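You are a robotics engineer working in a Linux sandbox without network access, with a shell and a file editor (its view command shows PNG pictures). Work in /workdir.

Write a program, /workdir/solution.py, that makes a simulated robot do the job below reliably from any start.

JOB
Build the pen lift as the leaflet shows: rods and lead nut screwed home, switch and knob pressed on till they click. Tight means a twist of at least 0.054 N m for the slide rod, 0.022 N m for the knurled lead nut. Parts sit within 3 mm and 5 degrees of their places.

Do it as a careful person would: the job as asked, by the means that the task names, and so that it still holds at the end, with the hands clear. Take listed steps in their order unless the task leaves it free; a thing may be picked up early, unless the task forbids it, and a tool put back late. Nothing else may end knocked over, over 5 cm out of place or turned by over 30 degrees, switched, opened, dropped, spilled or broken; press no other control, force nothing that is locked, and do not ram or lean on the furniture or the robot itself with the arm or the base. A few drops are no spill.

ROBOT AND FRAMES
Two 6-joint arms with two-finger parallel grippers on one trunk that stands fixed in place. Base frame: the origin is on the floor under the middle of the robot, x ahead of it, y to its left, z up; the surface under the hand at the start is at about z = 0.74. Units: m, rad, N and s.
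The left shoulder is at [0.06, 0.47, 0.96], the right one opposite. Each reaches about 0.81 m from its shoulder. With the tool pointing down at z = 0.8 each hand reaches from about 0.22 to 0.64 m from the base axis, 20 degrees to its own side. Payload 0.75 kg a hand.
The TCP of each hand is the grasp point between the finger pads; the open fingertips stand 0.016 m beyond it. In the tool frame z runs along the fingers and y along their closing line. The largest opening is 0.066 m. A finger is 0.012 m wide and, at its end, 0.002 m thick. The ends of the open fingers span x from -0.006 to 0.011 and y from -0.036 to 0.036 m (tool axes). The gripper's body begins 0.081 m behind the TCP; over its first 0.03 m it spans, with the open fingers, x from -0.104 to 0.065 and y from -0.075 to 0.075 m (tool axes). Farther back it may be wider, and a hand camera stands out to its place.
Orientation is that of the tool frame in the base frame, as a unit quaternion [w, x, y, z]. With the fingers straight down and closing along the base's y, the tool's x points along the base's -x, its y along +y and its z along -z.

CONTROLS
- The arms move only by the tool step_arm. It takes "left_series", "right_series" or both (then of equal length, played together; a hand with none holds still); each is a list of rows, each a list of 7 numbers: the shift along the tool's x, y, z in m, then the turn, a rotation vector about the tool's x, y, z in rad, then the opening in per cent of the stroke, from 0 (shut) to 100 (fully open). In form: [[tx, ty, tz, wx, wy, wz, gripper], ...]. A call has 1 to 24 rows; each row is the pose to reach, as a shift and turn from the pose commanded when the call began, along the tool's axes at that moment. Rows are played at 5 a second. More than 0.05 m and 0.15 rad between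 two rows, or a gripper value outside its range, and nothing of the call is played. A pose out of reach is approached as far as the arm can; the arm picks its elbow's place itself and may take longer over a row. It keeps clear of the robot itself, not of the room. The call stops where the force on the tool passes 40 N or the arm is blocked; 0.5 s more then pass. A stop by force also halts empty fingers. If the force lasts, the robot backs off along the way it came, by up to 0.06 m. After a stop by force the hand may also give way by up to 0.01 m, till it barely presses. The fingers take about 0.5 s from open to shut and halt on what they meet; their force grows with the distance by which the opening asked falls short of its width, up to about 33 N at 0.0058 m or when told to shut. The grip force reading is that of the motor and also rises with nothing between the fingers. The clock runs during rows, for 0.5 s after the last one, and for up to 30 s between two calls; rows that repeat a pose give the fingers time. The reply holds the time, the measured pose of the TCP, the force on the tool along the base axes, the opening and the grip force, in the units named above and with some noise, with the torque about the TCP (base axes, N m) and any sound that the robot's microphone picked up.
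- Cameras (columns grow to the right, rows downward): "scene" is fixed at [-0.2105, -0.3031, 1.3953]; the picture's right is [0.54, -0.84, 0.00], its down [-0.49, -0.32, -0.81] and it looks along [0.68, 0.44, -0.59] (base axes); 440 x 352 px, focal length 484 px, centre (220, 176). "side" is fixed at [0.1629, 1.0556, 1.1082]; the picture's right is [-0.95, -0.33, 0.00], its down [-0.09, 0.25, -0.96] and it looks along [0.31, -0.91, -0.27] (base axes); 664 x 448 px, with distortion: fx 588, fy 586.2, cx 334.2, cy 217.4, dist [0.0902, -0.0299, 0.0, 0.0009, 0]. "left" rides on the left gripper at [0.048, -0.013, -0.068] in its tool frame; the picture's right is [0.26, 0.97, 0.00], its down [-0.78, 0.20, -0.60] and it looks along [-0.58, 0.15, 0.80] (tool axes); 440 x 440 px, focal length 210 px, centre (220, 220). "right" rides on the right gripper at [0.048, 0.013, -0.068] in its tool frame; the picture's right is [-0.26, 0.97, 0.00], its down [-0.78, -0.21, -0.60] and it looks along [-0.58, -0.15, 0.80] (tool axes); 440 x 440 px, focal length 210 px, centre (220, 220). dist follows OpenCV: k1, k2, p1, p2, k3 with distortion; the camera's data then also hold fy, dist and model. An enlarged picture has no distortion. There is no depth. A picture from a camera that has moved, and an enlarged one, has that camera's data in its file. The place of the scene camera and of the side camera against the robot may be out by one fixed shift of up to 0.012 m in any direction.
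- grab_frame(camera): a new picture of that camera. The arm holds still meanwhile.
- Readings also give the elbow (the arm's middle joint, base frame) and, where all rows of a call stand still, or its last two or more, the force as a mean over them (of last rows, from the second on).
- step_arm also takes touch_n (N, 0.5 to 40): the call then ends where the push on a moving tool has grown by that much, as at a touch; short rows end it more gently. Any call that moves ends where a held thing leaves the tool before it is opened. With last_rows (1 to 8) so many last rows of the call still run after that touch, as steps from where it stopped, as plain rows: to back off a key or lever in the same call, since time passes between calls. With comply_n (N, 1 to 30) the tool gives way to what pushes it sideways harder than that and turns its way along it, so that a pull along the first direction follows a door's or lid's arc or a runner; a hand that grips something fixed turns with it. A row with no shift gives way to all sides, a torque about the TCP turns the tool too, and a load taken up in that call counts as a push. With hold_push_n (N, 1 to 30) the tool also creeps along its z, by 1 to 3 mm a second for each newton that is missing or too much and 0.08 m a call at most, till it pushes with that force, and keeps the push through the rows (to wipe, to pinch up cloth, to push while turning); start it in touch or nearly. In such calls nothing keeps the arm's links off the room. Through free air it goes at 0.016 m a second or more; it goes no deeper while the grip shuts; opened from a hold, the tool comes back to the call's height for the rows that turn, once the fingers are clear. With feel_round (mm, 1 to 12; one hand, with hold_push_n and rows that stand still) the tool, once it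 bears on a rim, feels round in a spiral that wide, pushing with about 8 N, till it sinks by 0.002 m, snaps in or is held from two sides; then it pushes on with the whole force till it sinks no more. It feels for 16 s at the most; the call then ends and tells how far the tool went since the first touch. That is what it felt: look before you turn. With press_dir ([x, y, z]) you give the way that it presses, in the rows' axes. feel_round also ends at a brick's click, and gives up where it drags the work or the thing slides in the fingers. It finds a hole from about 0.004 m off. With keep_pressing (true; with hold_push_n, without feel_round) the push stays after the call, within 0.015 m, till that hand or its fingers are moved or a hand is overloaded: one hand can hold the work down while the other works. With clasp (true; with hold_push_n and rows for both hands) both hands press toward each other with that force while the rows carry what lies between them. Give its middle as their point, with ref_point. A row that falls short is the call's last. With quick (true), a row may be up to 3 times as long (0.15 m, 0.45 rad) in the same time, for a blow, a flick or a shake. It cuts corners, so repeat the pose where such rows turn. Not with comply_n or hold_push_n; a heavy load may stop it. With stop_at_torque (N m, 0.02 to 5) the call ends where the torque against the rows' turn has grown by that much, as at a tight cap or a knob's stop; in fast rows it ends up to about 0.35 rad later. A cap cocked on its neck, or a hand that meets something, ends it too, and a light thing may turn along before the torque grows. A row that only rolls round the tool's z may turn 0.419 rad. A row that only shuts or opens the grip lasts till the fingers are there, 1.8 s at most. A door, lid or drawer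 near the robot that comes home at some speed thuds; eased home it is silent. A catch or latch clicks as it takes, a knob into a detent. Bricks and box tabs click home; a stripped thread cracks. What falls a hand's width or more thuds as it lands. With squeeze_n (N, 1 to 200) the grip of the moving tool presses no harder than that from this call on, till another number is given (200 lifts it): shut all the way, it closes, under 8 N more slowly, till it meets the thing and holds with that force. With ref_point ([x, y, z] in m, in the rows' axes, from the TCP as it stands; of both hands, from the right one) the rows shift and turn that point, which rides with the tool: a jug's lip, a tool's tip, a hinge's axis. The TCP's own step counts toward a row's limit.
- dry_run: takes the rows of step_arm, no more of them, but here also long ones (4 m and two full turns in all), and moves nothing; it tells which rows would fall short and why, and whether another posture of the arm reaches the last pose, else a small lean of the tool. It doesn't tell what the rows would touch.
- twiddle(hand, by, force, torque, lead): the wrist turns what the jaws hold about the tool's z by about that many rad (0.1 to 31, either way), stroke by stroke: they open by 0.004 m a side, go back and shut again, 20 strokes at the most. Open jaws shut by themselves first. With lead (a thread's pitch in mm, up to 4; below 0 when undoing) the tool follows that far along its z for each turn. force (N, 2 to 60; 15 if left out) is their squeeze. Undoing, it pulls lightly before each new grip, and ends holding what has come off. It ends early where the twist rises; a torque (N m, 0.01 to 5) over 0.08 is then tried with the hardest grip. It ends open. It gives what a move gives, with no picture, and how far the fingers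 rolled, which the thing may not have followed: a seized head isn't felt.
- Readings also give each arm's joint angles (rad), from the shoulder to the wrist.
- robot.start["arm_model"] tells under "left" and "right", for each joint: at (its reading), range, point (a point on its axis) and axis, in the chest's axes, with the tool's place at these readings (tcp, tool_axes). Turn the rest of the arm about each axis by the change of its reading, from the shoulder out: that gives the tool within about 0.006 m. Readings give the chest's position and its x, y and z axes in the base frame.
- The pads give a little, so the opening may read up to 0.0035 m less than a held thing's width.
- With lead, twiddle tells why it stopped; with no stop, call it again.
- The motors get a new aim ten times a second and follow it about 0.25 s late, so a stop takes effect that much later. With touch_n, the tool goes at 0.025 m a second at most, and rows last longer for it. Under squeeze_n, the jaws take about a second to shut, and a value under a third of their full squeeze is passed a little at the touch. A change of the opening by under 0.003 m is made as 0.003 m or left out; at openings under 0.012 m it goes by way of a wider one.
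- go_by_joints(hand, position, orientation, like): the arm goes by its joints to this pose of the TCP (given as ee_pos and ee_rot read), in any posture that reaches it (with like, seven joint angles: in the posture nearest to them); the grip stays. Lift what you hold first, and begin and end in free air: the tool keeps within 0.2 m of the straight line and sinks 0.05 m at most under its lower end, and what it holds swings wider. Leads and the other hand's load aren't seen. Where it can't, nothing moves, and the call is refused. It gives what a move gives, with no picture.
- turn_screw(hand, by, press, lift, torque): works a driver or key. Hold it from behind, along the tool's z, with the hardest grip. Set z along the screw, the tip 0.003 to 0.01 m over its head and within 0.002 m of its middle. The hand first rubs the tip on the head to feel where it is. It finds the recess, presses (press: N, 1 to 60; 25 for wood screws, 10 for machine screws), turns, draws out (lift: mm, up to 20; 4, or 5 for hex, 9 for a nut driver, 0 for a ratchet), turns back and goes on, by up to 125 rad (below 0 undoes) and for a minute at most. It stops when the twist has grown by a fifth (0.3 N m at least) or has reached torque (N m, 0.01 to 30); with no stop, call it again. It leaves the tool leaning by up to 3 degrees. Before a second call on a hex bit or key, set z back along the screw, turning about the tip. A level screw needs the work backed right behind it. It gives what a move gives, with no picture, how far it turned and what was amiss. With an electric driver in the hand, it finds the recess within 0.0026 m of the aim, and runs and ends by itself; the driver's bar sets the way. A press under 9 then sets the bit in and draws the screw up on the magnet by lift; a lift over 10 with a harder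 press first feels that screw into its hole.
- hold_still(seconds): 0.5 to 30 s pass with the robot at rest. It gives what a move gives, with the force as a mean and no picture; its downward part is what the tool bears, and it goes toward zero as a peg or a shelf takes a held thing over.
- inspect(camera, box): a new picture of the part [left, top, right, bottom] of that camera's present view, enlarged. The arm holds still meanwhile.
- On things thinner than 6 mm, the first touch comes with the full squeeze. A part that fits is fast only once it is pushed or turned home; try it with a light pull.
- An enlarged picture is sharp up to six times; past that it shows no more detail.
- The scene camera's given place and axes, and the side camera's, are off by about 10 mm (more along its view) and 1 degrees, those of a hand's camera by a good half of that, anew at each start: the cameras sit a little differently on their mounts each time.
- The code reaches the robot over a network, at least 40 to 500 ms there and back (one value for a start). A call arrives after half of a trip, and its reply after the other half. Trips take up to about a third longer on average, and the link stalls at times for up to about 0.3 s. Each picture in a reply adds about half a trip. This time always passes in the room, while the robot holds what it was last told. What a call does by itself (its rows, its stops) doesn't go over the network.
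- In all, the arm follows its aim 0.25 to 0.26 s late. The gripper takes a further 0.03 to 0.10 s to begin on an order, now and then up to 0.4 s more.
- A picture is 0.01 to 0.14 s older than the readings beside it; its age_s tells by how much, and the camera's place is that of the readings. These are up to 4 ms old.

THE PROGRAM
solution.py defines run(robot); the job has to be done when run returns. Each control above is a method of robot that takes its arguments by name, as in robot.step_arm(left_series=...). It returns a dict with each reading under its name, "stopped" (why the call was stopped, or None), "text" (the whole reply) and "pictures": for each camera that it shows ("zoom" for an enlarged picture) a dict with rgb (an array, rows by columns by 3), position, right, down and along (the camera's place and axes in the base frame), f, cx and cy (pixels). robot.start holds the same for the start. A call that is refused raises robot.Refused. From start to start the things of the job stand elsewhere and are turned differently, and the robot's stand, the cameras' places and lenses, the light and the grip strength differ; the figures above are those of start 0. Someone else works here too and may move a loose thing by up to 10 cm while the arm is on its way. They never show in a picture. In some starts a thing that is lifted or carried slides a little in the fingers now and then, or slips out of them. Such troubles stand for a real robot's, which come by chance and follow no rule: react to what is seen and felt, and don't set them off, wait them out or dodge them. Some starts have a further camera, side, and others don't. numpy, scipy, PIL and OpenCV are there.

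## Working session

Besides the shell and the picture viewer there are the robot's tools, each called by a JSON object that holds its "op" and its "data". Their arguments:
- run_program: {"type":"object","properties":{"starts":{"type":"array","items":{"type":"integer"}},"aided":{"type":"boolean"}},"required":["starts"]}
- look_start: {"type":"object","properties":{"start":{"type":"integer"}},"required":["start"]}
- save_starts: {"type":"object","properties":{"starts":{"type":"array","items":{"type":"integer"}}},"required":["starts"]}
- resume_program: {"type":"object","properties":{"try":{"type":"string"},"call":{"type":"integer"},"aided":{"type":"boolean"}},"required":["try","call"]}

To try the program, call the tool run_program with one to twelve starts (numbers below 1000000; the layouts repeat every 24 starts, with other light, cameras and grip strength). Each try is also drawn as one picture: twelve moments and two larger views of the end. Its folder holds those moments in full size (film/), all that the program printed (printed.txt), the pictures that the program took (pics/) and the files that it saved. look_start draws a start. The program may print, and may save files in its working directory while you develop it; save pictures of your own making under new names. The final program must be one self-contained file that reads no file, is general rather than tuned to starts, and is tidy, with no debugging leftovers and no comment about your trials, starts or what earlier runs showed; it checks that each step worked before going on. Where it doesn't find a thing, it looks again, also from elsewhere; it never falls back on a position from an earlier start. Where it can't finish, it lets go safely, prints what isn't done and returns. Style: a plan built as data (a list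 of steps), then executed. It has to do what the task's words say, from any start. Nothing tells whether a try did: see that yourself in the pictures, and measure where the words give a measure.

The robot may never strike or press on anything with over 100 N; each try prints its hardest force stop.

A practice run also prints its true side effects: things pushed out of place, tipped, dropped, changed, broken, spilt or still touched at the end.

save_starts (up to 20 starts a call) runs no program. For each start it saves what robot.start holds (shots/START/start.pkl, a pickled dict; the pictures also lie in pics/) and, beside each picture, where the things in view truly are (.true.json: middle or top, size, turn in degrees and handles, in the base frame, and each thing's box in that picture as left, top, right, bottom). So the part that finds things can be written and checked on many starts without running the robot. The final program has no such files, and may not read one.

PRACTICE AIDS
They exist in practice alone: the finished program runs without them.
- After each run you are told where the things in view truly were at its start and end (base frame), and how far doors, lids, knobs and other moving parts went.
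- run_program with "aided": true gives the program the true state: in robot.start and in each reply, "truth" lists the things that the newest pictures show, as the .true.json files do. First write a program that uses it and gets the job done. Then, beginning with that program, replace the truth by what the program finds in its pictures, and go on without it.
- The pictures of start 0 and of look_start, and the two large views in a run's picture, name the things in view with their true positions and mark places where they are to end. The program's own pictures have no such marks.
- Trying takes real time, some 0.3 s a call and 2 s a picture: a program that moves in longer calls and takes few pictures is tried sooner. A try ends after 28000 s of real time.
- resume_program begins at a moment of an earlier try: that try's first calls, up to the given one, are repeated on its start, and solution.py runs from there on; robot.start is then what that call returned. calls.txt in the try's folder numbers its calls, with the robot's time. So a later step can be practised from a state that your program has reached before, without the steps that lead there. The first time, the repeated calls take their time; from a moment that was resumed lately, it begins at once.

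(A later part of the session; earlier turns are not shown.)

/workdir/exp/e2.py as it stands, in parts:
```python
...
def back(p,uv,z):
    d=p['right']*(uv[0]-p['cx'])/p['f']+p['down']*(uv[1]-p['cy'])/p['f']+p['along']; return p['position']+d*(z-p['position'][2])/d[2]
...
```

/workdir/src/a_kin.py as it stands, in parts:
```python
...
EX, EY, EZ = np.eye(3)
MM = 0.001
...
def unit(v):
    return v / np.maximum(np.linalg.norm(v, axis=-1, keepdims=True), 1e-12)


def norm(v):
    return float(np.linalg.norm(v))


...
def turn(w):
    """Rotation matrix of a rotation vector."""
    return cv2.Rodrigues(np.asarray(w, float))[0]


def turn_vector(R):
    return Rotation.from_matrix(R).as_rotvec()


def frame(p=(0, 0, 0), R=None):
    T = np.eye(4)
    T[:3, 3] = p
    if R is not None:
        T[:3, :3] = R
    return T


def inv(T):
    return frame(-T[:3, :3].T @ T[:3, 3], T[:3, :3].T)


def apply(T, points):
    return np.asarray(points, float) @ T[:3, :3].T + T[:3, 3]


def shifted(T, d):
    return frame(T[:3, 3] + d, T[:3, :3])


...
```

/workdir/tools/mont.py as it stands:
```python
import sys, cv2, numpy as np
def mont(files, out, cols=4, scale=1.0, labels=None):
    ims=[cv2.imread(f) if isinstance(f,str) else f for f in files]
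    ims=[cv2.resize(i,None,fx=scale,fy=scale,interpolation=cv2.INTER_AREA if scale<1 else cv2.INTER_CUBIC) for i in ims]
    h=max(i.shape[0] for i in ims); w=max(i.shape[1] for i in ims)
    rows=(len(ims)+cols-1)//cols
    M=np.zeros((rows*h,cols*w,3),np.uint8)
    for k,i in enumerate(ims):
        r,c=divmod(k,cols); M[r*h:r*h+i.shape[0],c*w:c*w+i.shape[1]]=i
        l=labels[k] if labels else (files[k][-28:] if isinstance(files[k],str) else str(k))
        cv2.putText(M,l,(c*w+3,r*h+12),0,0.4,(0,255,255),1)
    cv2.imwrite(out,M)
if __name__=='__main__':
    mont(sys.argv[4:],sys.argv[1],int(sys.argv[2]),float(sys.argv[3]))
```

View /workdir/view/m.png

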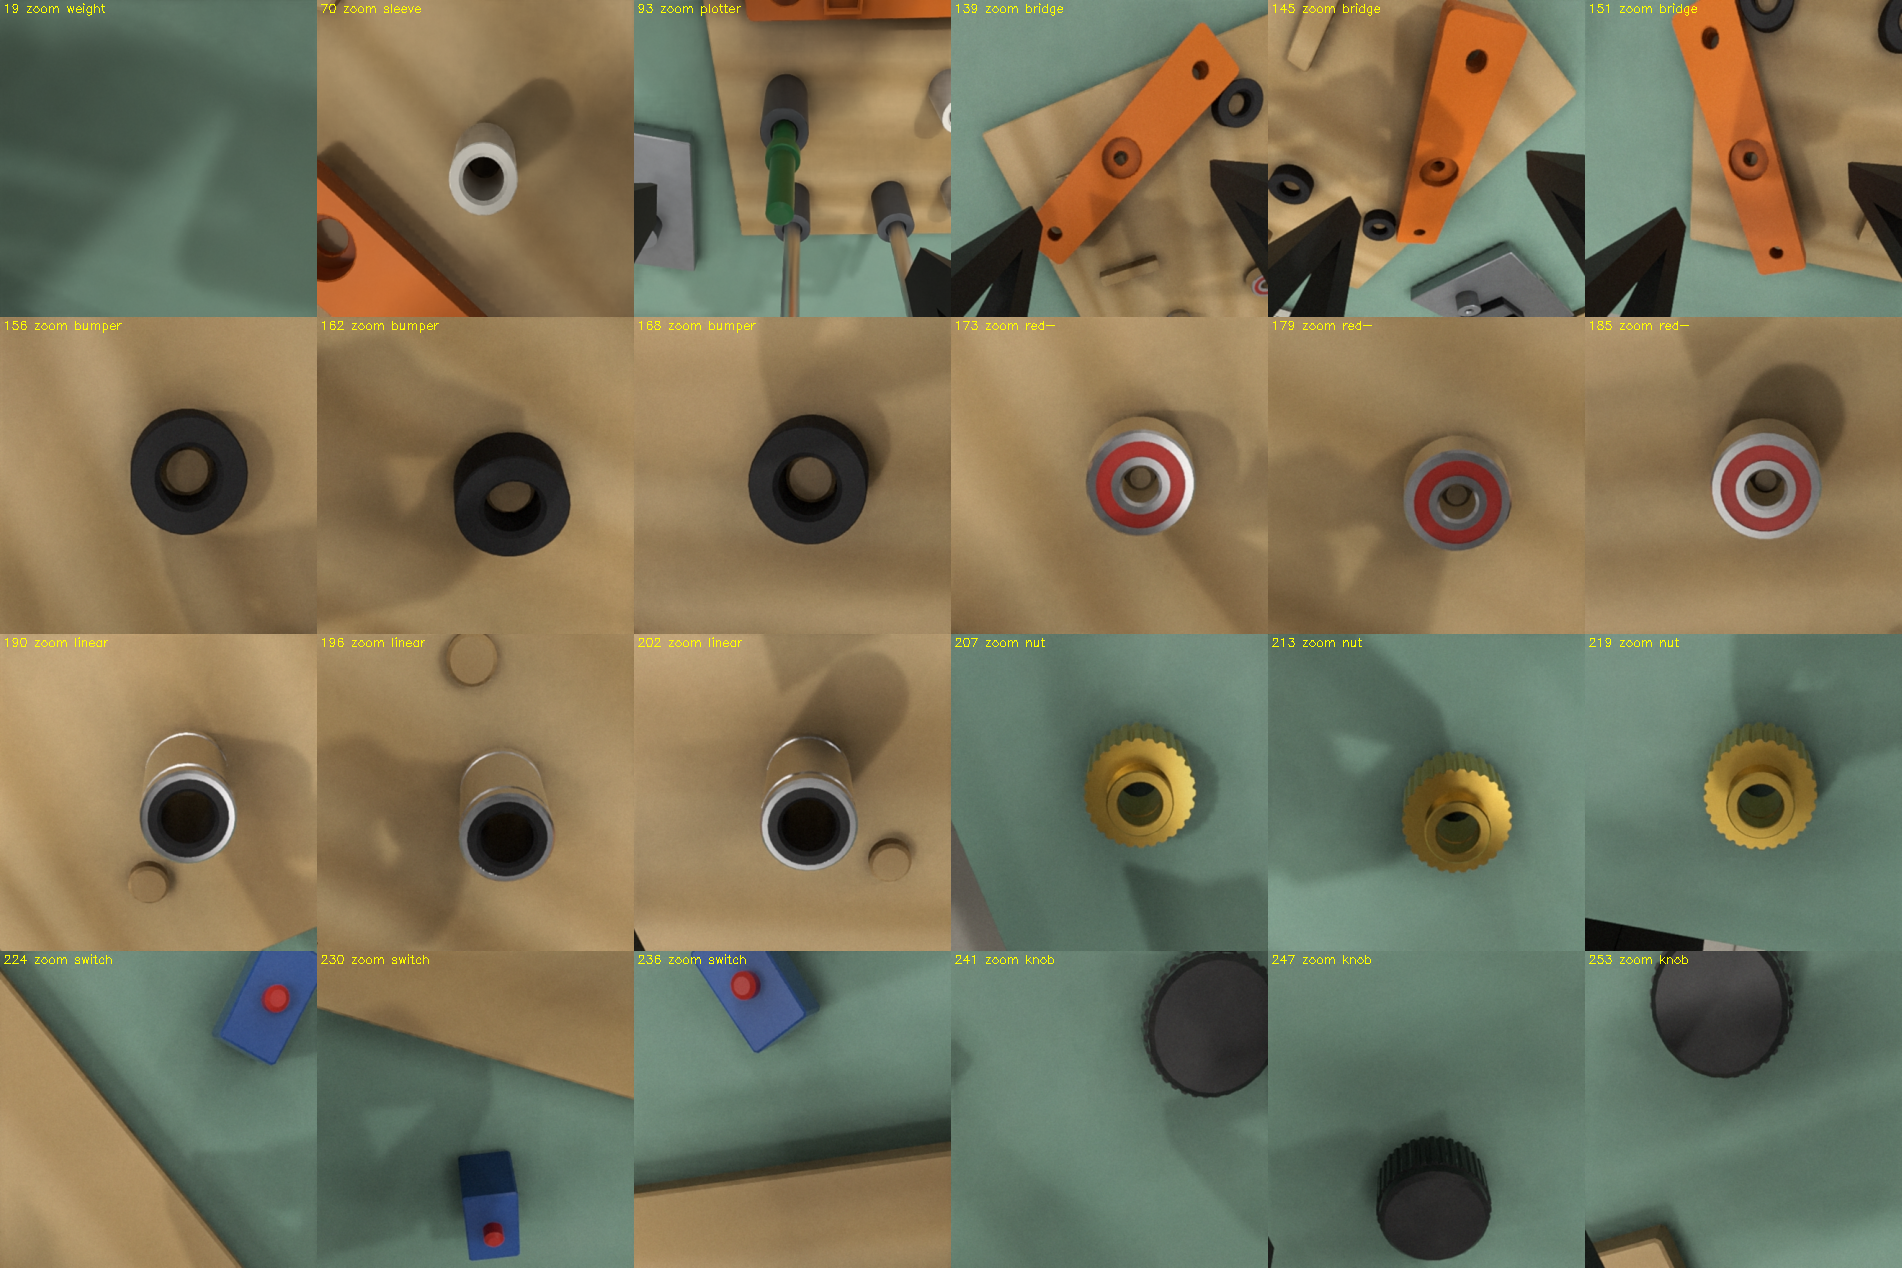

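```bash
cd /workdir; cat > src/b_fit.py <<'E'


# ---------------------------------------------------------------- pictures and model fitting

class View:
    """A picture with its lens, the camera's pose and the pixels that the fingers leave free."""

    def __init__(self, picture, pose, free=None):
        self.rgb = np.ascontiguousarray(picture["rgb"])
        self.f = float(picture["f"])
        self.centre = np.array([picture["cx"], picture["cy"]]) - 0.5
        self.size = np.array(self.rgb.shape[1::-1])
        self.pose = pose
        self.free = np.ones(self.rgb.shape[:2], bool) if free is None else free
        self.smooth = cv2.GaussianBlur(self.rgb.astype(np.float32), (0, 0), 0.7)

    def seen_from(self, pose):
        """The same picture, with the camera's pose given in another frame."""
        other = object.__new__(View)
        other.__dict__.update(self.__dict__, pose=pose)
        return other

    def project(self, points):
        c = apply(inv(self.pose), points)
        return c[..., :2] / np.maximum(c[..., 2:], 1e-3) * self.f + self.centre

    def depth(self, point):
        return (point - self.pose[:3, 3]) @ self.pose[:3, 2]

    def ray(self, uv):
        xy = (np.asarray(uv, float) - self.centre) / self.f
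        return np.concatenate([xy, np.ones_like(xy[..., :1])], -1) @ self.pose[:3, :3].T

    def on_level(self, uv, z):
        d = self.ray(uv)
        return self.pose[:3, 3] + d * (z - self.pose[2, 3]) / np.minimum(d[..., 2:], -1e-3)

    def shows(self, uv, border=3):
        inside = np.all((uv > border) & (uv < self.size - 1 - border), axis=-1)
        ij = np.clip(np.round(uv), 0, self.size - 1).astype(int)
        return inside & self.free[ij[..., 1], ij[..., 0]]

    def sample(self, uv, image=None):
        grid = uv.reshape(len(uv), -1, 2).astype(np.float32)
        image = self.smooth if image is None else image
        values = cv2.remap(image, grid, None, cv2.INTER_LINEAR, borderMode=cv2.BORDER_REPLICATE)
        return values.reshape(*uv.shape[:-1], -1)

    def edges_across(self, uv, normals, reach):
        """Offsets and strengths (0 to 1) of the colour edges along each normal."""
        steps = np.arange(-reach - 2, reach + 3.0)
        line = uv[:, None] + steps[:, None] * normals[:, None]
        sideways = np.array([-2.0, 0.0, 2.0])[:, None] * (normals[:, ::-1] * [1, -1])[:, None]
        colour = self.sample(line[:, :, None] + sideways[:, None]).mean(2)
        g = np.linalg.norm(colour[:, 2:] - colour[:, :-2], axis=2) / 2
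        a, b, c = g[:, :-2], g[:, 1:-1], g[:, 2:]
        peak = (b > a) & (b >= c) & self.shows(line[:, 2:-2], 1)
        offsets = steps[2:-2] + np.where(peak, (a - c) / np.minimum(2 * (a - 2 * b + c), -1e-6), 0)
        floor = 3.0 + 0.03 * colour[:, 2:-2].mean(2)
        return offsets, peak * b ** 2 / (b ** 2 + floor ** 2)


class Shape:
    """The edges of a part and the solids that hide them; built in mm, kept in m."""

    def __init__(self, step=2.0):
        self.step = step
        self.points, self.tangents = np.zeros((0, 3)), np.zeros((0, 3))
        self.flank = np.zeros(0)
        self.drums, self.blocks = np.zeros((0, 5)), np.zeros((0, 6))

    def _add(self, points, tangents, flank=0.0):
        self.points = np.vstack([self.points, points * MM])
        self.tangents = np.vstack([self.tangents, np.broadcast_to(tangents, points.shape)])
        self.flank = np.r_[self.flank, np.full(len(points), flank * MM)]
        return self

    def line(self, a, b, flank=0.0):
        a, b = np.array(a, float), np.array(b, float)
        n = max(1, int(norm(b - a) / self.step + 0.3719))
        return self._add(a + ((np.arange(n) + 0.5) / n)[:, None] * (b - a), unit(b - a), flank)

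    def ring(self, r, z, at=(0, 0)):
        a = np.linspace(0, 2 * np.pi, max(20, int(2 * np.pi * r / self.step)), endpoint=False)
        return self._add(np.c_[at[0] + r * np.cos(a), at[1] + r * np.sin(a), z + 0 * a],
                         np.c_[-np.sin(a), np.cos(a), 0 * a])

    def drum(self, r, z0, z1, at=(0, 0), rims=(0, 1)):
        self.drums = np.vstack([self.drums, np.array([*at, r, z0, z1]) * MM])
        for i in rims:
            self.ring(r, (z0, z1)[i], at)
        return self.line([*at, z0], [*at, z1], r).line([*at, z0], [*at, z1], -r)

    def oblong(self, x0, x1, y0, y1, z, corner=0.0):
        for y in (y0, y1):
            self.line([x0 + corner, y, z], [x1 - corner, y, z])
        for x in (x0, x1):
            self.line([x, y0 + corner, z], [x, y1 - corner, z])
        return self

    def solid(self, x0, x1, y0, y1, z0, z1):
        self.blocks = np.vstack([self.blocks, np.array([x0, y0, z0, x1, y1, z1]) * MM])
        return self

    def block(self, x0, x1, y0, y1, z0, z1, corner=0.0):
        self.oblong(x0, x1, y0, y1, z0, corner).oblong(x0, x1, y0, y1, z1, corner)
        return self.solid(x0, x1, y0, y1, z0, z1)

    def joined(self, other, offset):
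        both = Shape()
        x, y, z = offset
        both.points = np.vstack([self.points, other.points + offset])
        both.tangents = np.vstack([self.tangents, other.tangents])
        both.flank = np.r_[self.flank, other.flank]
        both.drums = np.vstack([self.drums, other.drums + [x, y, 0, z, z]])
        both.blocks = np.vstack([self.blocks, other.blocks + [x, y, z, x, y, z]])
        return both

    def outline_from(self, eye):
        """Edge points as seen from `eye`: those on a drum's axis move out to its flanks."""
        d = eye[:2] - self.points[:, :2]
        distance = np.maximum(np.linalg.norm(d, axis=1), 1e-6)
        u = d / distance[:, None]
        r = np.abs(self.flank)
        c = np.minimum(r / distance, 1.0)
        points = self.points.copy()
        points[:, :2] += (r * c)[:, None] * u + (self.flank * np.sqrt(1 - c * c))[:, None] * u[:, ::-1] * [-1, 1]
        return points, c < 0.9

    def hides(self, eye, points, grow=-0.15 * MM):
        """Which points lie behind or inside the solids, as seen from `eye`."""
        d = points - eye
        d = np.where(np.abs(d) < 1e-9, 1e-9, d)[:, None]
        hidden = np.zeros(len(points), bool)
        if len(self.blocks):
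            t0, t1 = (self.blocks[:, :3] - grow - eye) / d, (self.blocks[:, 3:] + grow - eye) / d
            near, far = np.minimum(t0, t1).max(2), np.maximum(t0, t1).min(2)
            hidden |= np.any((near < far) & (near < 1) & (far > 0), axis=1)
        if len(self.drums):
            o = eye[:2] - self.drums[:, :2]
            a, b = np.sum(d[..., :2] ** 2, 2), np.sum(d[..., :2] * o, 2)
            root = np.sqrt(np.maximum(b * b - a * (np.sum(o * o, 1) - (self.drums[:, 2] + grow) ** 2), 0))
            t0 = (self.drums[:, 3] - grow - eye[2]) / d[..., 2]
            t1 = (self.drums[:, 4] + grow - eye[2]) / d[..., 2]
            near = np.maximum((-b - root) / a, np.minimum(t0, t1))
            far = np.minimum((-b + root) / a, np.maximum(t0, t1))
            hidden |= np.any((near < far) & (near < 1) & (far > 0), axis=1)
        return hidden


def visible_edges(view, shape, pose, screens=()):
    """Indices, places, pixels and picture normals of the edge points that the view shows."""
    eye = view.pose[:3, 3]
    local, keep = shape.outline_from(apply(inv(pose), eye))
    points = apply(pose, local)
    uv = view.project(points)
    index = np.flatnonzero(keep & (view.depth(points) > 0.01) & view.shows(uv))
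    index = index[~shape.hides(apply(inv(pose), eye), local[index])]
    for other, at in screens:
        index = index[~other.hides(apply(inv(at), eye), apply(inv(at), points[index]), 0.7 * MM)]
    points, uv = points[index], uv[index]
    along = unit(view.project(points + 1e-4 * shape.tangents[index] @ pose[:3, :3].T) - uv)
    return index, points, uv, along[:, ::-1] * [1, -1]


def edge_rows(view, points, normals, pivot):
    """How each point moves along its picture normal when the part shifts, or turns about `pivot`."""
    c = apply(inv(view.pose), points)
    g = np.c_[normals, -np.sum(normals * c[:, :2], 1) / c[:, 2]] * (view.f / c[:, 2:])
    g = g @ view.pose[:3, :3].T
    return np.c_[g, np.cross(points - pivot, g)]


def nudged(pose, x, pivot):
    R = turn(x[3:])
    return frame(pivot + x[:3] + R @ (pose[:3, 3] - pivot), R @ pose[:3, :3])


def spread(shift, tilt, yaw=None, height=None):
    """A pose's uncertainty, from mm and degrees."""
    return np.r_[np.array([shift, shift, shift if height is None else height]) * MM,
                 np.radians([tilt, tilt, tilt if yaw is None else yaw])]


class Fit:
    """Pulls a shape's edges onto the edges in some views, from a guess with a known spread."""

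    def __init__(self, views, shape, guess, doubt, start=None, reach=2 * MM, screens=(), pivot=None):
        pose = guess if start is None else start
        local = shape.points.mean(0) if pivot is None else pivot
        prior = np.diag(1 / doubt ** 2)
        self.pose, self.support, self.count, self.information = pose, 0.0, 0, np.zeros((6, 6))
        self.strain = 0.0
        finest = min(max(v.depth(apply(pose, local)), 0.03) / v.f for v in views)
        levels = max(2, int(np.ceil(np.log2(max(reach / finest, 1.0)))) + 2)
        for level in range(levels):
            centre = apply(pose, local)
            off = np.r_[centre - apply(guess, local), turn_vector(pose[:3, :3] @ guess[:3, :3].T)]
            looks = [self._look(v, shape, pose, centre, reach / 2 ** level, screens) for v in views]
            looks = [look for look in looks if look]
            if not looks:
                self.support = 0.0
                return
            x = np.zeros(6)
            for _ in range(4):
                H, g, weights = np.zeros((6, 6)), np.zeros(6), []
                for rows, offsets, strengths, sigma in looks:
                    w = strengths * np.exp(-0.5 * ((offsets - (rows @ x)[:, None]) / sigma) ** 2)
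                    best = np.arange(len(w)), w.argmax(1)
                    weighted = rows.T * w[best] / sigma ** 2
                    H += weighted @ rows
                    g += weighted @ offsets[best]
                    weights.append(w[best])
                x = np.linalg.solve(H + prior, g - prior @ off)
            pose = nudged(pose, x, centre)
        weights = np.concatenate(weights)
        self.pose, self.pivot, self.information = pose, apply(pose, local), H
        self.support, self.count = float(weights.mean()), len(weights)
        self.strain = norm((off + x) / doubt)

    @staticmethod
    def _look(view, shape, pose, centre, reach, screens):
        _, points, uv, normals = visible_edges(view, shape, pose, screens)
        if len(points) < 5:
            return None
        sigma = float(np.clip(reach * view.f / np.median(view.depth(points)), 1.0, 16.0))
        return (edge_rows(view, points, normals, centre), *view.edges_across(uv, normals, int(2 * sigma) + 2), sigma)


class EdgeMap:
    """Edge strength by direction in a shrunken picture, for sliding outlines over it."""
    BINS = 8

    def __init__(self, view, scale, pad):
        self.view, self.scale, self.pad = view, min(scale, 1.0), int(pad * min(scale, 1.0)) + 1
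        image = cv2.resize(view.smooth, None, fx=self.scale, fy=self.scale, interpolation=cv2.INTER_AREA)
        gx, gy = cv2.Sobel(image, -1, 1, 0) / 8, cv2.Sobel(image, -1, 0, 1) / 8
        xx, xy, yy = (cv2.transform(p, np.ones((1, 3))) for p in (gx * gx, gx * gy, gy * gy))
        total = xx + yy + 1e-6
        free = cv2.resize(view.free.astype(np.uint8), total.shape[::-1], interpolation=cv2.INTER_NEAREST)
        strength = total / (total + (4 + 0.04 * image[..., 1]) ** 2)
        self.maps = []
        for a in np.arange(self.BINS) * np.pi / self.BINS:
            c, s = float(np.cos(a)), float(np.sin(a))
            share = (c * c * xx + 2 * c * s * xy + s * s * yy) / total
            layer = np.where(free, strength * share * share * share, np.float32(0.15))
            layer = 0.5 * (layer + cv2.dilate(layer, np.ones((3, 3), np.uint8)))
            self.maps.append(np.pad(layer, self.pad + 1))

    def slide(self, shape, pose, screens=(), most=150):
        """The best score of the shape's outline within the pad, and the pose shifted there."""
        view, side = self.view, 2 * self.pad + 1
        _, points, uv, normals = visible_edges(view, shape, pose, screens)
        if len(uv) < 10:
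            return 0.0, pose
        pick = np.linspace(0, len(uv) - 1, min(most, len(uv))).astype(int)
        bins = np.round(np.arctan2(normals[pick, 1], normals[pick, 0]) / np.pi * self.BINS).astype(int) % self.BINS
        total = np.zeros((side, side), np.float32)
        for (u, v), b in zip(((uv[pick] + 0.5) * self.scale).astype(int) + 1, bins):
            total += self.maps[b][v:v + side, u:u + side]
        _, best, _, where = cv2.minMaxLoc(total)
        middle, eye = points.mean(0), view.pose[:3, 3]
        aim = view.ray(view.project(middle) + (np.array(where) - self.pad) / self.scale)
        return best / len(pick), shifted(pose, eye + unit(aim) * norm(middle - eye) - middle)
E
cat > tools/dev.py <<'E'
import sys,pickle,glob,json,os
sys.path.insert(0,'/workdir/tools')
for _f in sorted(glob.glob('/workdir/src/*.py')): exec(compile(open(_f).read(),_f,'exec'))
from mont import mont
np.set_printoptions(precision=2,suppress=True,linewidth=200)
def campose(p):
    U,_,V=np.linalg.svd(np.array([p['right'],p['down'],p['along']]).T); return frame(p['position'],U@V)
def pic(r): return list(r['pictures'].values())[0]
def draw(view,items,s=2,screens=()):
    im=cv2.resize(view.rgb[:,:,::-1],None,fx=s,fy=s,interpolation=cv2.INTER_CUBIC)
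    cols=[(255,0,255),(0,255,255),(255,255,0),(0,255,0)]
    for k,(sh,T) in enumerate(items):
        _,_,uv,_=visible_edges(view,sh,T,screens)
        for u in uv: cv2.circle(im,tuple((((u+.5)*s-.5)*16).astype(int).tolist()),10 if s<2 else 16,cols[k%4],-1,cv2.LINE_AA,4)
    return im
def ortho(view,T,x0,x1,y0,y1,z,res):
    X,Y=np.meshgrid(np.arange(x0,x1,res),np.arange(y1,y0,-res))
    uv=view.project(apply(T,np.stack([X,Y,0*X+z],-1)*MM)).astype(np.float32)
    im=cv2.remap(view.rgb[:,:,::-1].copy(),uv,None,cv2.INTER_CUBIC)
    g=10 if res>0.1 else 2
    if res>0.4: g=20
    for x in range(int(np.ceil(x0/g))*g,x1,g):
        for y in range(int(np.ceil(y0/g))*g,y1,g):
            cv2.circle(im,(int((x-x0)/res),int((y1-y)/res)),2 if x%(5*g)==0 and y%(5*g)==0 else 1,(0,0,255) if x==0 or y==0 else (255,255,0),-1)
    return im
E
cat > /tmp/t.py <<'E'
exec(open('/workdir/tools/dev.py').read())
D=pickle.load(open('runs/006_start0/log.pkl','rb')); L=D['log']
def base(): 
    s=Shape(4).block(-85,85,-55,55,0,12); return s
T=frame([.507,.233,.74],turn(EZ*np.radians(-102)))
ims=[]
D5=pickle.load(open('runs/005_start0/log.pkl','rb')); L5=[r for r in D5['log'] if r['tag']=='pic']
for r in (L[42],L[48],L5[6],L5[5],L5[0]):
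    v=View(pic(r),campose(pic(r)))
    sc,T1=EdgeMap(v,0.4,30).slide(base(),T)
    f=Fit([v],base(),T,spread(20,5),T1,6*MM); print(sc,f.support,f.pose[:3,3]*1000,np.degrees(turn_vector(f.pose[:3,:3]@T[:3,:3].T)))
    if len(ims)<4: ims+= [ortho(v,f.pose,-90,90,-60,60,z,0.25) for z in (20,30)]
    else: ims.append(ortho(v,f.pose@inv(T)@frame([0,0,.74],turn(-EZ*np.pi/2)),*((-620,-260) if len(ims)<6 else (-160,200)),320,560,9,0.5))
mont(ims,'view/m.png',3,0.9)
E
python3 /tmp/t.py
```

```text
0.4267885512199955 0.8019566387105418 [499.46 228.4  736.05] [-2.49  1.85  3.29]
0.6074652943184705 0.8046827402453793 [506.89 229.93 736.08] [-1.18  1.64  3.07]
0.6715018717447917 0.6992768340433639 [522.89 225.26 743.11] [-4.35  0.64  3.22]
0.608721923828125 0.7895449789341852 [501.77 252.03 726.05] [-1.13  1.33  4.13]
0.7077595368596433 0.9399218314012631 [492.73 228.49 734.08] [-2.25  2.77  2.31]
```

View /workdir/view/m.png

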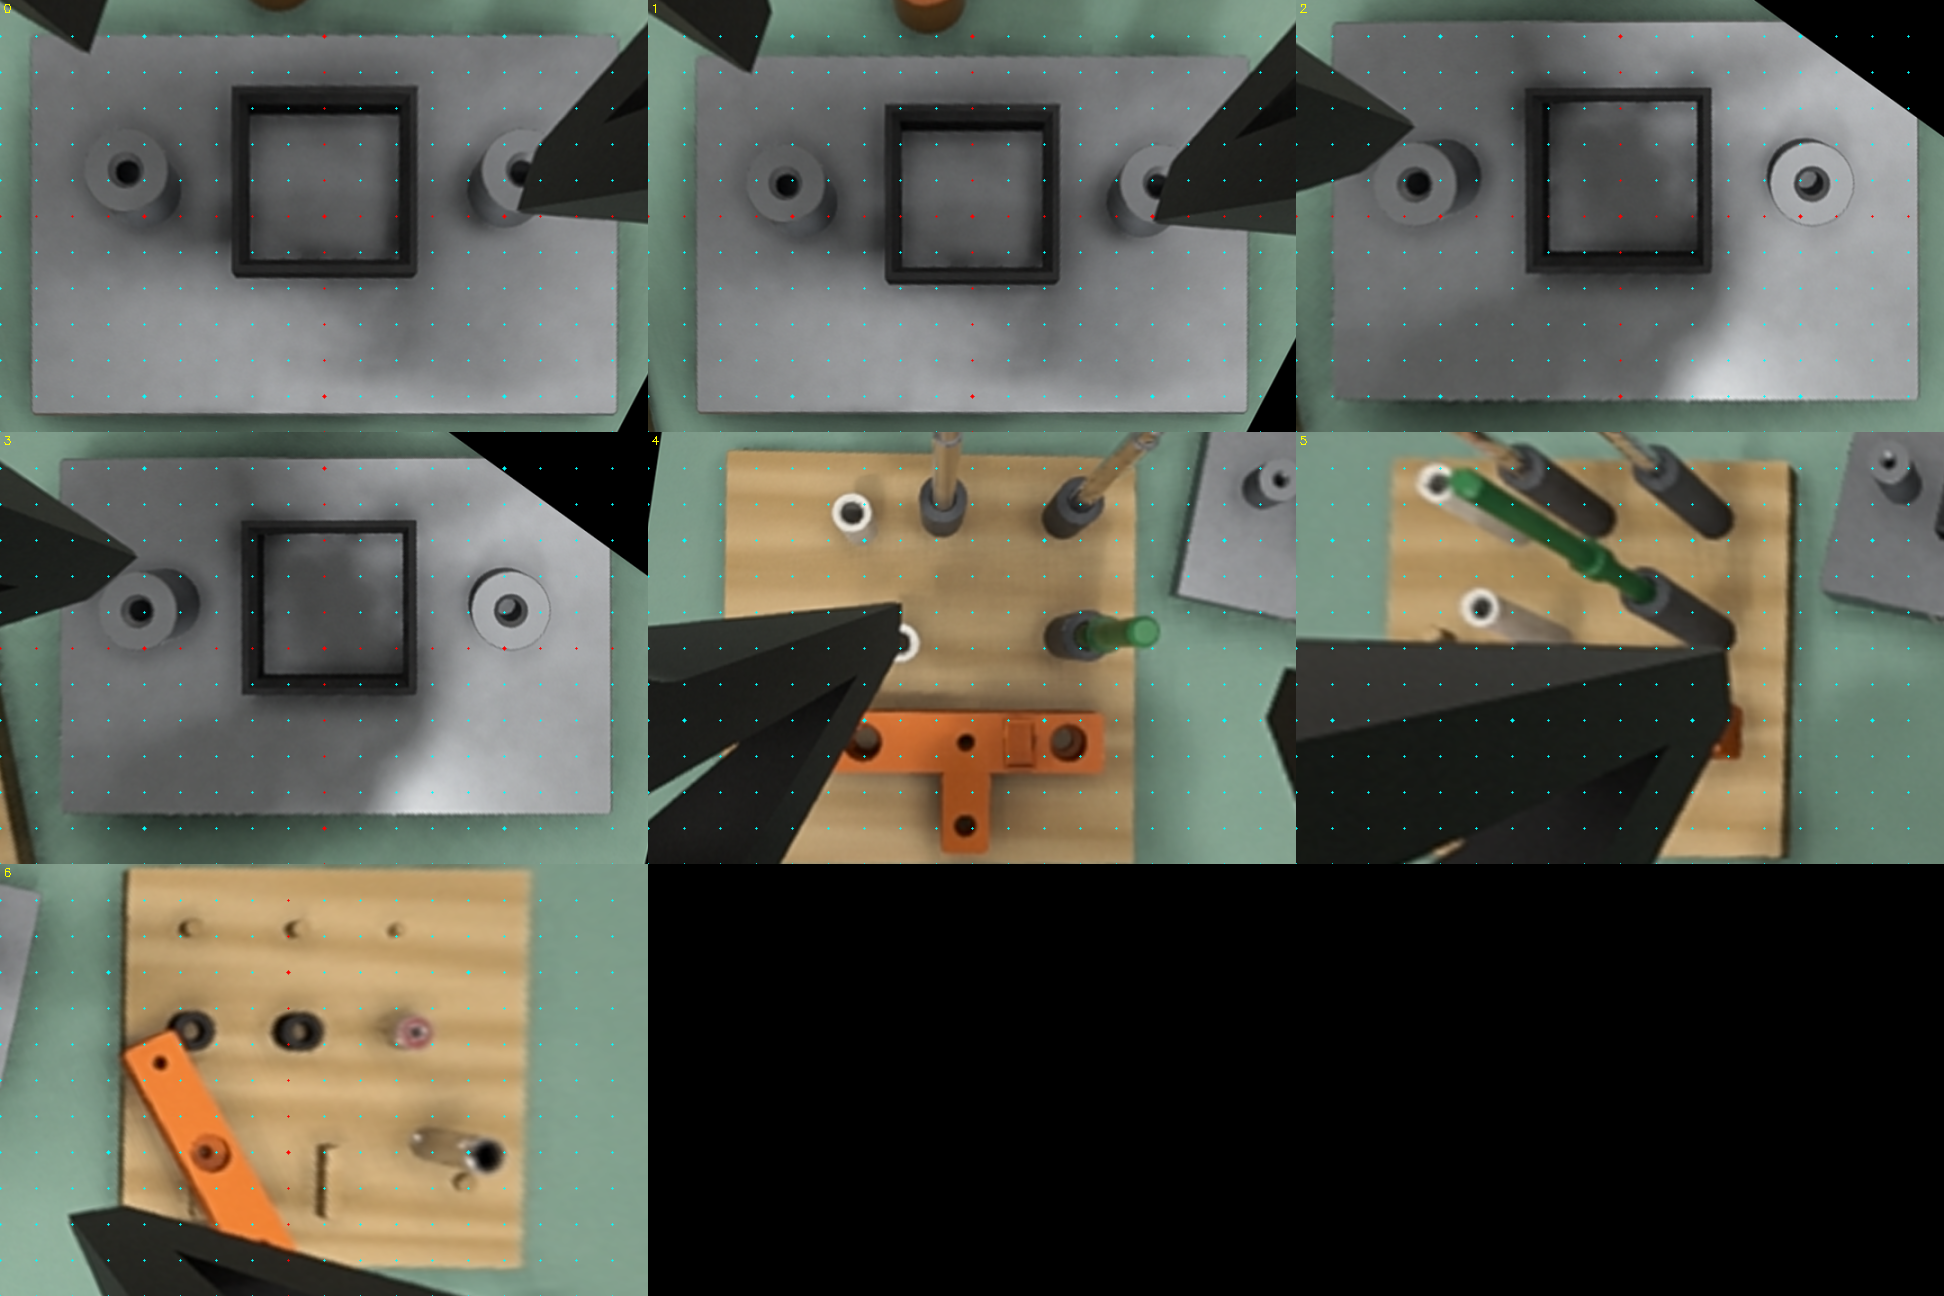

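```bash
cd /workdir; cat > tools/dims.py <<'E'
def optdims(make,dims,fixed,views,guesses,doubt,starts=None,sig=(4,3,2,1.5,1.2,1.2),reach=1.0,screens=None,dsig=3.0):
    dims=dict(dims); names=[k for k in dims if k not in fixed]
    poses=list(starts or guesses)
    screens=screens or [()]*len(views)
    for sg in sig:
        sh=make(**dims); alt=[make(**{**dims,k:dims[k]+1e-5}) for k in names]
        S=np.eye(len(names))/dsig**2; b=np.zeros(len(names)); sup=[]; back=[]
        for i,v in enumerate(views):
            f=Fit([v],sh,guesses[i],doubt,poses[i],reach*MM*sg/2,screens[i]); poses[i]=T=f.pose; sup.append(f.support)
            if f.count==0: continue
            idx,pts,uv,nr=visible_edges(v,sh,T,screens[i]); rows=edge_rows(v,pts,nr,f.pivot)
            eye=apply(inv(T),v.pose[:3,3])
            Jd=np.array([np.sum(rows[:,:3]*(apply(T,a.outline_from(eye)[0][idx])-pts),1)/1e-5 for a in alt]).T
            o,s=v.edges_across(uv,nr,int(2*sg+2)); w=s*np.exp(-.5*(o/sg)**2); j=np.arange(len(w)),w.argmax(1); w=w[j]; o=o[j]
            off=np.r_[f.pivot-apply(guesses[i],sh.points.mean(0)),turn_vector(T[:3,:3]@guesses[i][:3,:3].T)]
            A=rows.T*w@rows+np.diag(1/doubt**2); B=rows.T*w@Jd; gp=rows.T*w@o-off/doubt**2
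            S+=Jd.T*w@Jd-B.T@np.linalg.solve(A,B); b+=Jd.T*w@o-B.T@np.linalg.solve(A,gp); back.append((i,A,B,gp,f.pivot))
        x=np.linalg.solve(S,b)
        for i,A,B,gp,pv in back: poses[i]=nudged(poses[i],np.linalg.solve(A,gp-B@x),pv)
        for k,d in zip(names,x): dims[k]+=d
    sd=np.sqrt(np.diag(np.linalg.inv(S)))
    print(' '.join('%s=%.2f(%.2f)'%(k,dims[k],s) for k,s in zip(names,sd)),'sup',np.array(sup))
    return dims,poses
def coarse(v,sh,T,pad=60,cell=0.6,yaws=(0,),scales=(1,)):
    z=v.depth(T[:3,3]); E=EdgeMap(v,z/v.f/(cell*MM),pad); eye=v.pose[:3,3]
    return max((E.slide(sh,frame(eye+(T[:3,3]-eye)*s,turn(EZ*np.radians(y))@T[:3,:3])) for y in yaws for s in scales),key=lambda a:a[0])[1]
def darkfree(p):
    m=(p['rgb'].max(2)<50).astype(np.uint8); m=cv2.morphologyEx(m,cv2.MORPH_OPEN,np.ones((7,7)))
    n,lab=cv2.connectedComponents(m); b=set(np.r_[lab[0],lab[-1],lab[:,0],lab[:,-1]])-{0}
    return cv2.dilate(np.isin(lab,list(b)).astype(np.uint8),np.ones((9,9)))==0
E
cat > /tmp/t.py <<'E'
exec(open('/workdir/tools/dev.py').read()); exec(open('/workdir/tools/dims.py').read())
D=pickle.load(open('runs/006_start0/log.pkl','rb')); L=D['log']
def V(tag,dark=True): return [View(pic(r),campose(pic(r)),darkfree(pic(r)) if dark else None) for r in L if r['tag']==tag]
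D5=pickle.load(open('runs/005_start0/log.pkl','rb')); L5=[r for r in D5['log'] if r['tag']=='pic']
ims=[]
def go(make,d,fixed,vs,T,doubt=spread(20,3),show=(0,2),**k):
    st=[coarse(v,make(**d),T,**k) for v in vs]
    st=[Fit([v],make(**d),T,doubt,s,k.get('cell',.6)*3*MM).pose for v,s in zip(vs,st)]
    d,P=optdims(make,d,fixed,vs,[T]*len(vs),doubt,st)
    for i in show: ims.append(draw(vs[i],[(make(**d),P[i])],1.5))
    return d,P
def base(t,bx,by,br,bz,hr,po,pi,pz,py):
    s=Shape(3).block(-85,85,-55,55,0,t)
    for x in (-bx,bx): s.drum(br,t,bz,(x,by)).ring(hr,bz,(x,by))
    s.oblong(-po,po,py-po,py+po,t).oblong(-po,po,py-po,py+po,pz).oblong(-pi,pi,py-pi,py+pi,t).oblong(-pi,pi,py-pi,py+pi,pz)
    s.solid(-po,-pi,py-po,py+po,t,pz).solid(pi,po,py-po,py+po,t,pz).solid(-po,po,py-po,py-pi,t,pz).solid(-po,po,py+pi,py+po,t,pz)
    return s
T=frame([.507,.233,.74],turn(EZ*np.radians(-99)))
vs=V('zoom base')+[View(pic(r),campose(pic(r)),darkfree(pic(r))) for r in (L5[0],L5[4],L5[5],L5[6],L5[3])]
go(base,dict(t=10,bx=52,by=10,br=11,bz=29,hr=4.5,po=25,pi=22,pz=18,py=10),(),vs,T,cell=2,scales=(.95,1,1.05))
def car(L,w,h,aw,al,bx,br,cr,py,pr,sx,sw,sl,sh,fr,fz,ah):
    s=Shape(2).solid(-L,L,-w,w,0,h).solid(-aw,aw,-al,0,0,ah)
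    for z,za in ((0,0),(h,ah)):
        s.line([-L+2,w,z],[L-2,w,z]).line([-aw+2,-al,za],[aw-2,-al,za])
        for k in (-1,1): s.line([k*L,-w+2,z],[k*L,w-2,z]).line([k*aw,-w,z],[k*(L-2),-w,z]).line([k*aw,-w,za],[k*aw,-al+2,za])
    for k in (-1,1): s.ring(br,h,(k*bx,0))
    return s.ring(cr,h).ring(pr,ah,(0,-py)).oblong(sx-sw,sx+sw,-sl,sl,sh)
go(car,dict(L=70,w=16,h=16,aw=12,al=55,bx=52,br=10,cr=5,py=42,pr=6,sx=27,sw=8,sl=12,sh=19.5,fr=6,fz=4,ah=16),('bx','fr','fz'),V('zoom carriage'),frame([.393,.44,.749],turn(EZ*np.radians(-87))),cell=1.5,scales=(.95,1,1.05))
def bridge(L,w,h,bx,br,cr,fr,fz):
    s=Shape(2).block(-L,L,-w,w,0,h,2)
    for k in (-1,1): s.ring(br,h,(k*bx,0))
    return s.ring(cr,h).ring(fr,fz)
go(bridge,dict(L=65,w=14,h=12,bx=52,br=4,cr=10,fr=4,fz=7),('bx',),V('zoom bridge'),frame([.406,.055,.757],turn(EZ*np.radians(-153))@turn(EY*np.radians(-7))),cell=1.5,scales=(.9,.95,1,1.05,1.1),yaws=(-4,0,4))
def motor(w,c,h,br,bh,sp,sr,tr,tz,r,top):
    s=Shape(1.5).block(-w,w,-w,w,0,h,c)
    for a in (-1,1):
        for b in (-1,1): s.line([a*w,b*(w-c),h],[a*(w-c),b*w,h]).ring(sr,h,(a*sp,b*sp))
    return s.drum(br,h,bh,rims=(1,)).drum(tr,bh,tz,rims=(1,)).drum(r,tz,top,rims=(1,))
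go(motor,dict(w=21,c=4,h=40,br=11,bh=42,sp=15.5,sr=1.7,tr=4,tz=105,r=3,top=153),('w',),V('zoom motor'),frame([.67,.546,.74],turn(EZ*np.radians(-25))),cell=1.5,scales=(.95,1,1.05),show=(1,2,3))
mont(ims,'view/m.png',3,1)
E
python3 /tmp/t.py
```

```text
t=13.27(0.43) bx=52.47(0.05) by=10.26(0.06) br=10.70(0.03) bz=29.31(0.45) hr=4.49(0.04) po=25.87(0.03) pi=21.62(0.03) pz=20.59(0.44) py=10.18(0.04) sup [0.84 0.84 0.77 0.8  0.84 0.87 0.72 0.73 0.69 0.83]
L=70.04(0.07) w=14.94(0.02) h=15.11(0.45) aw=11.87(0.03) al=55.88(0.08) br=9.83(0.03) cr=4.73(0.06) py=41.97(0.08) pr=5.77(0.05) sx=26.32(0.06) sw=7.72(0.04) sl=12.38(0.05) sh=18.99(0.54) ah=16.50(0.52) sup [0.88 0.83 0.87 0.86 0.9 ]
L=64.91(0.07) w=13.82(0.02) h=12.39(0.21) br=3.77(0.03) cr=9.88(0.03) fr=4.00(3.00) fz=7.00(3.00) sup [0.85 0.76 0.7  0.88 0.81]
c=3.94(0.10) h=36.95(0.81) br=11.11(0.05) bh=39.44(0.87) sp=15.72(0.03) sr=1.57(0.03) tr=3.97(0.03) tz=103.43(1.40) r=2.96(0.03) top=151.40(1.49) sup [0.81 0.79 0.79 0.77 0.79]
```

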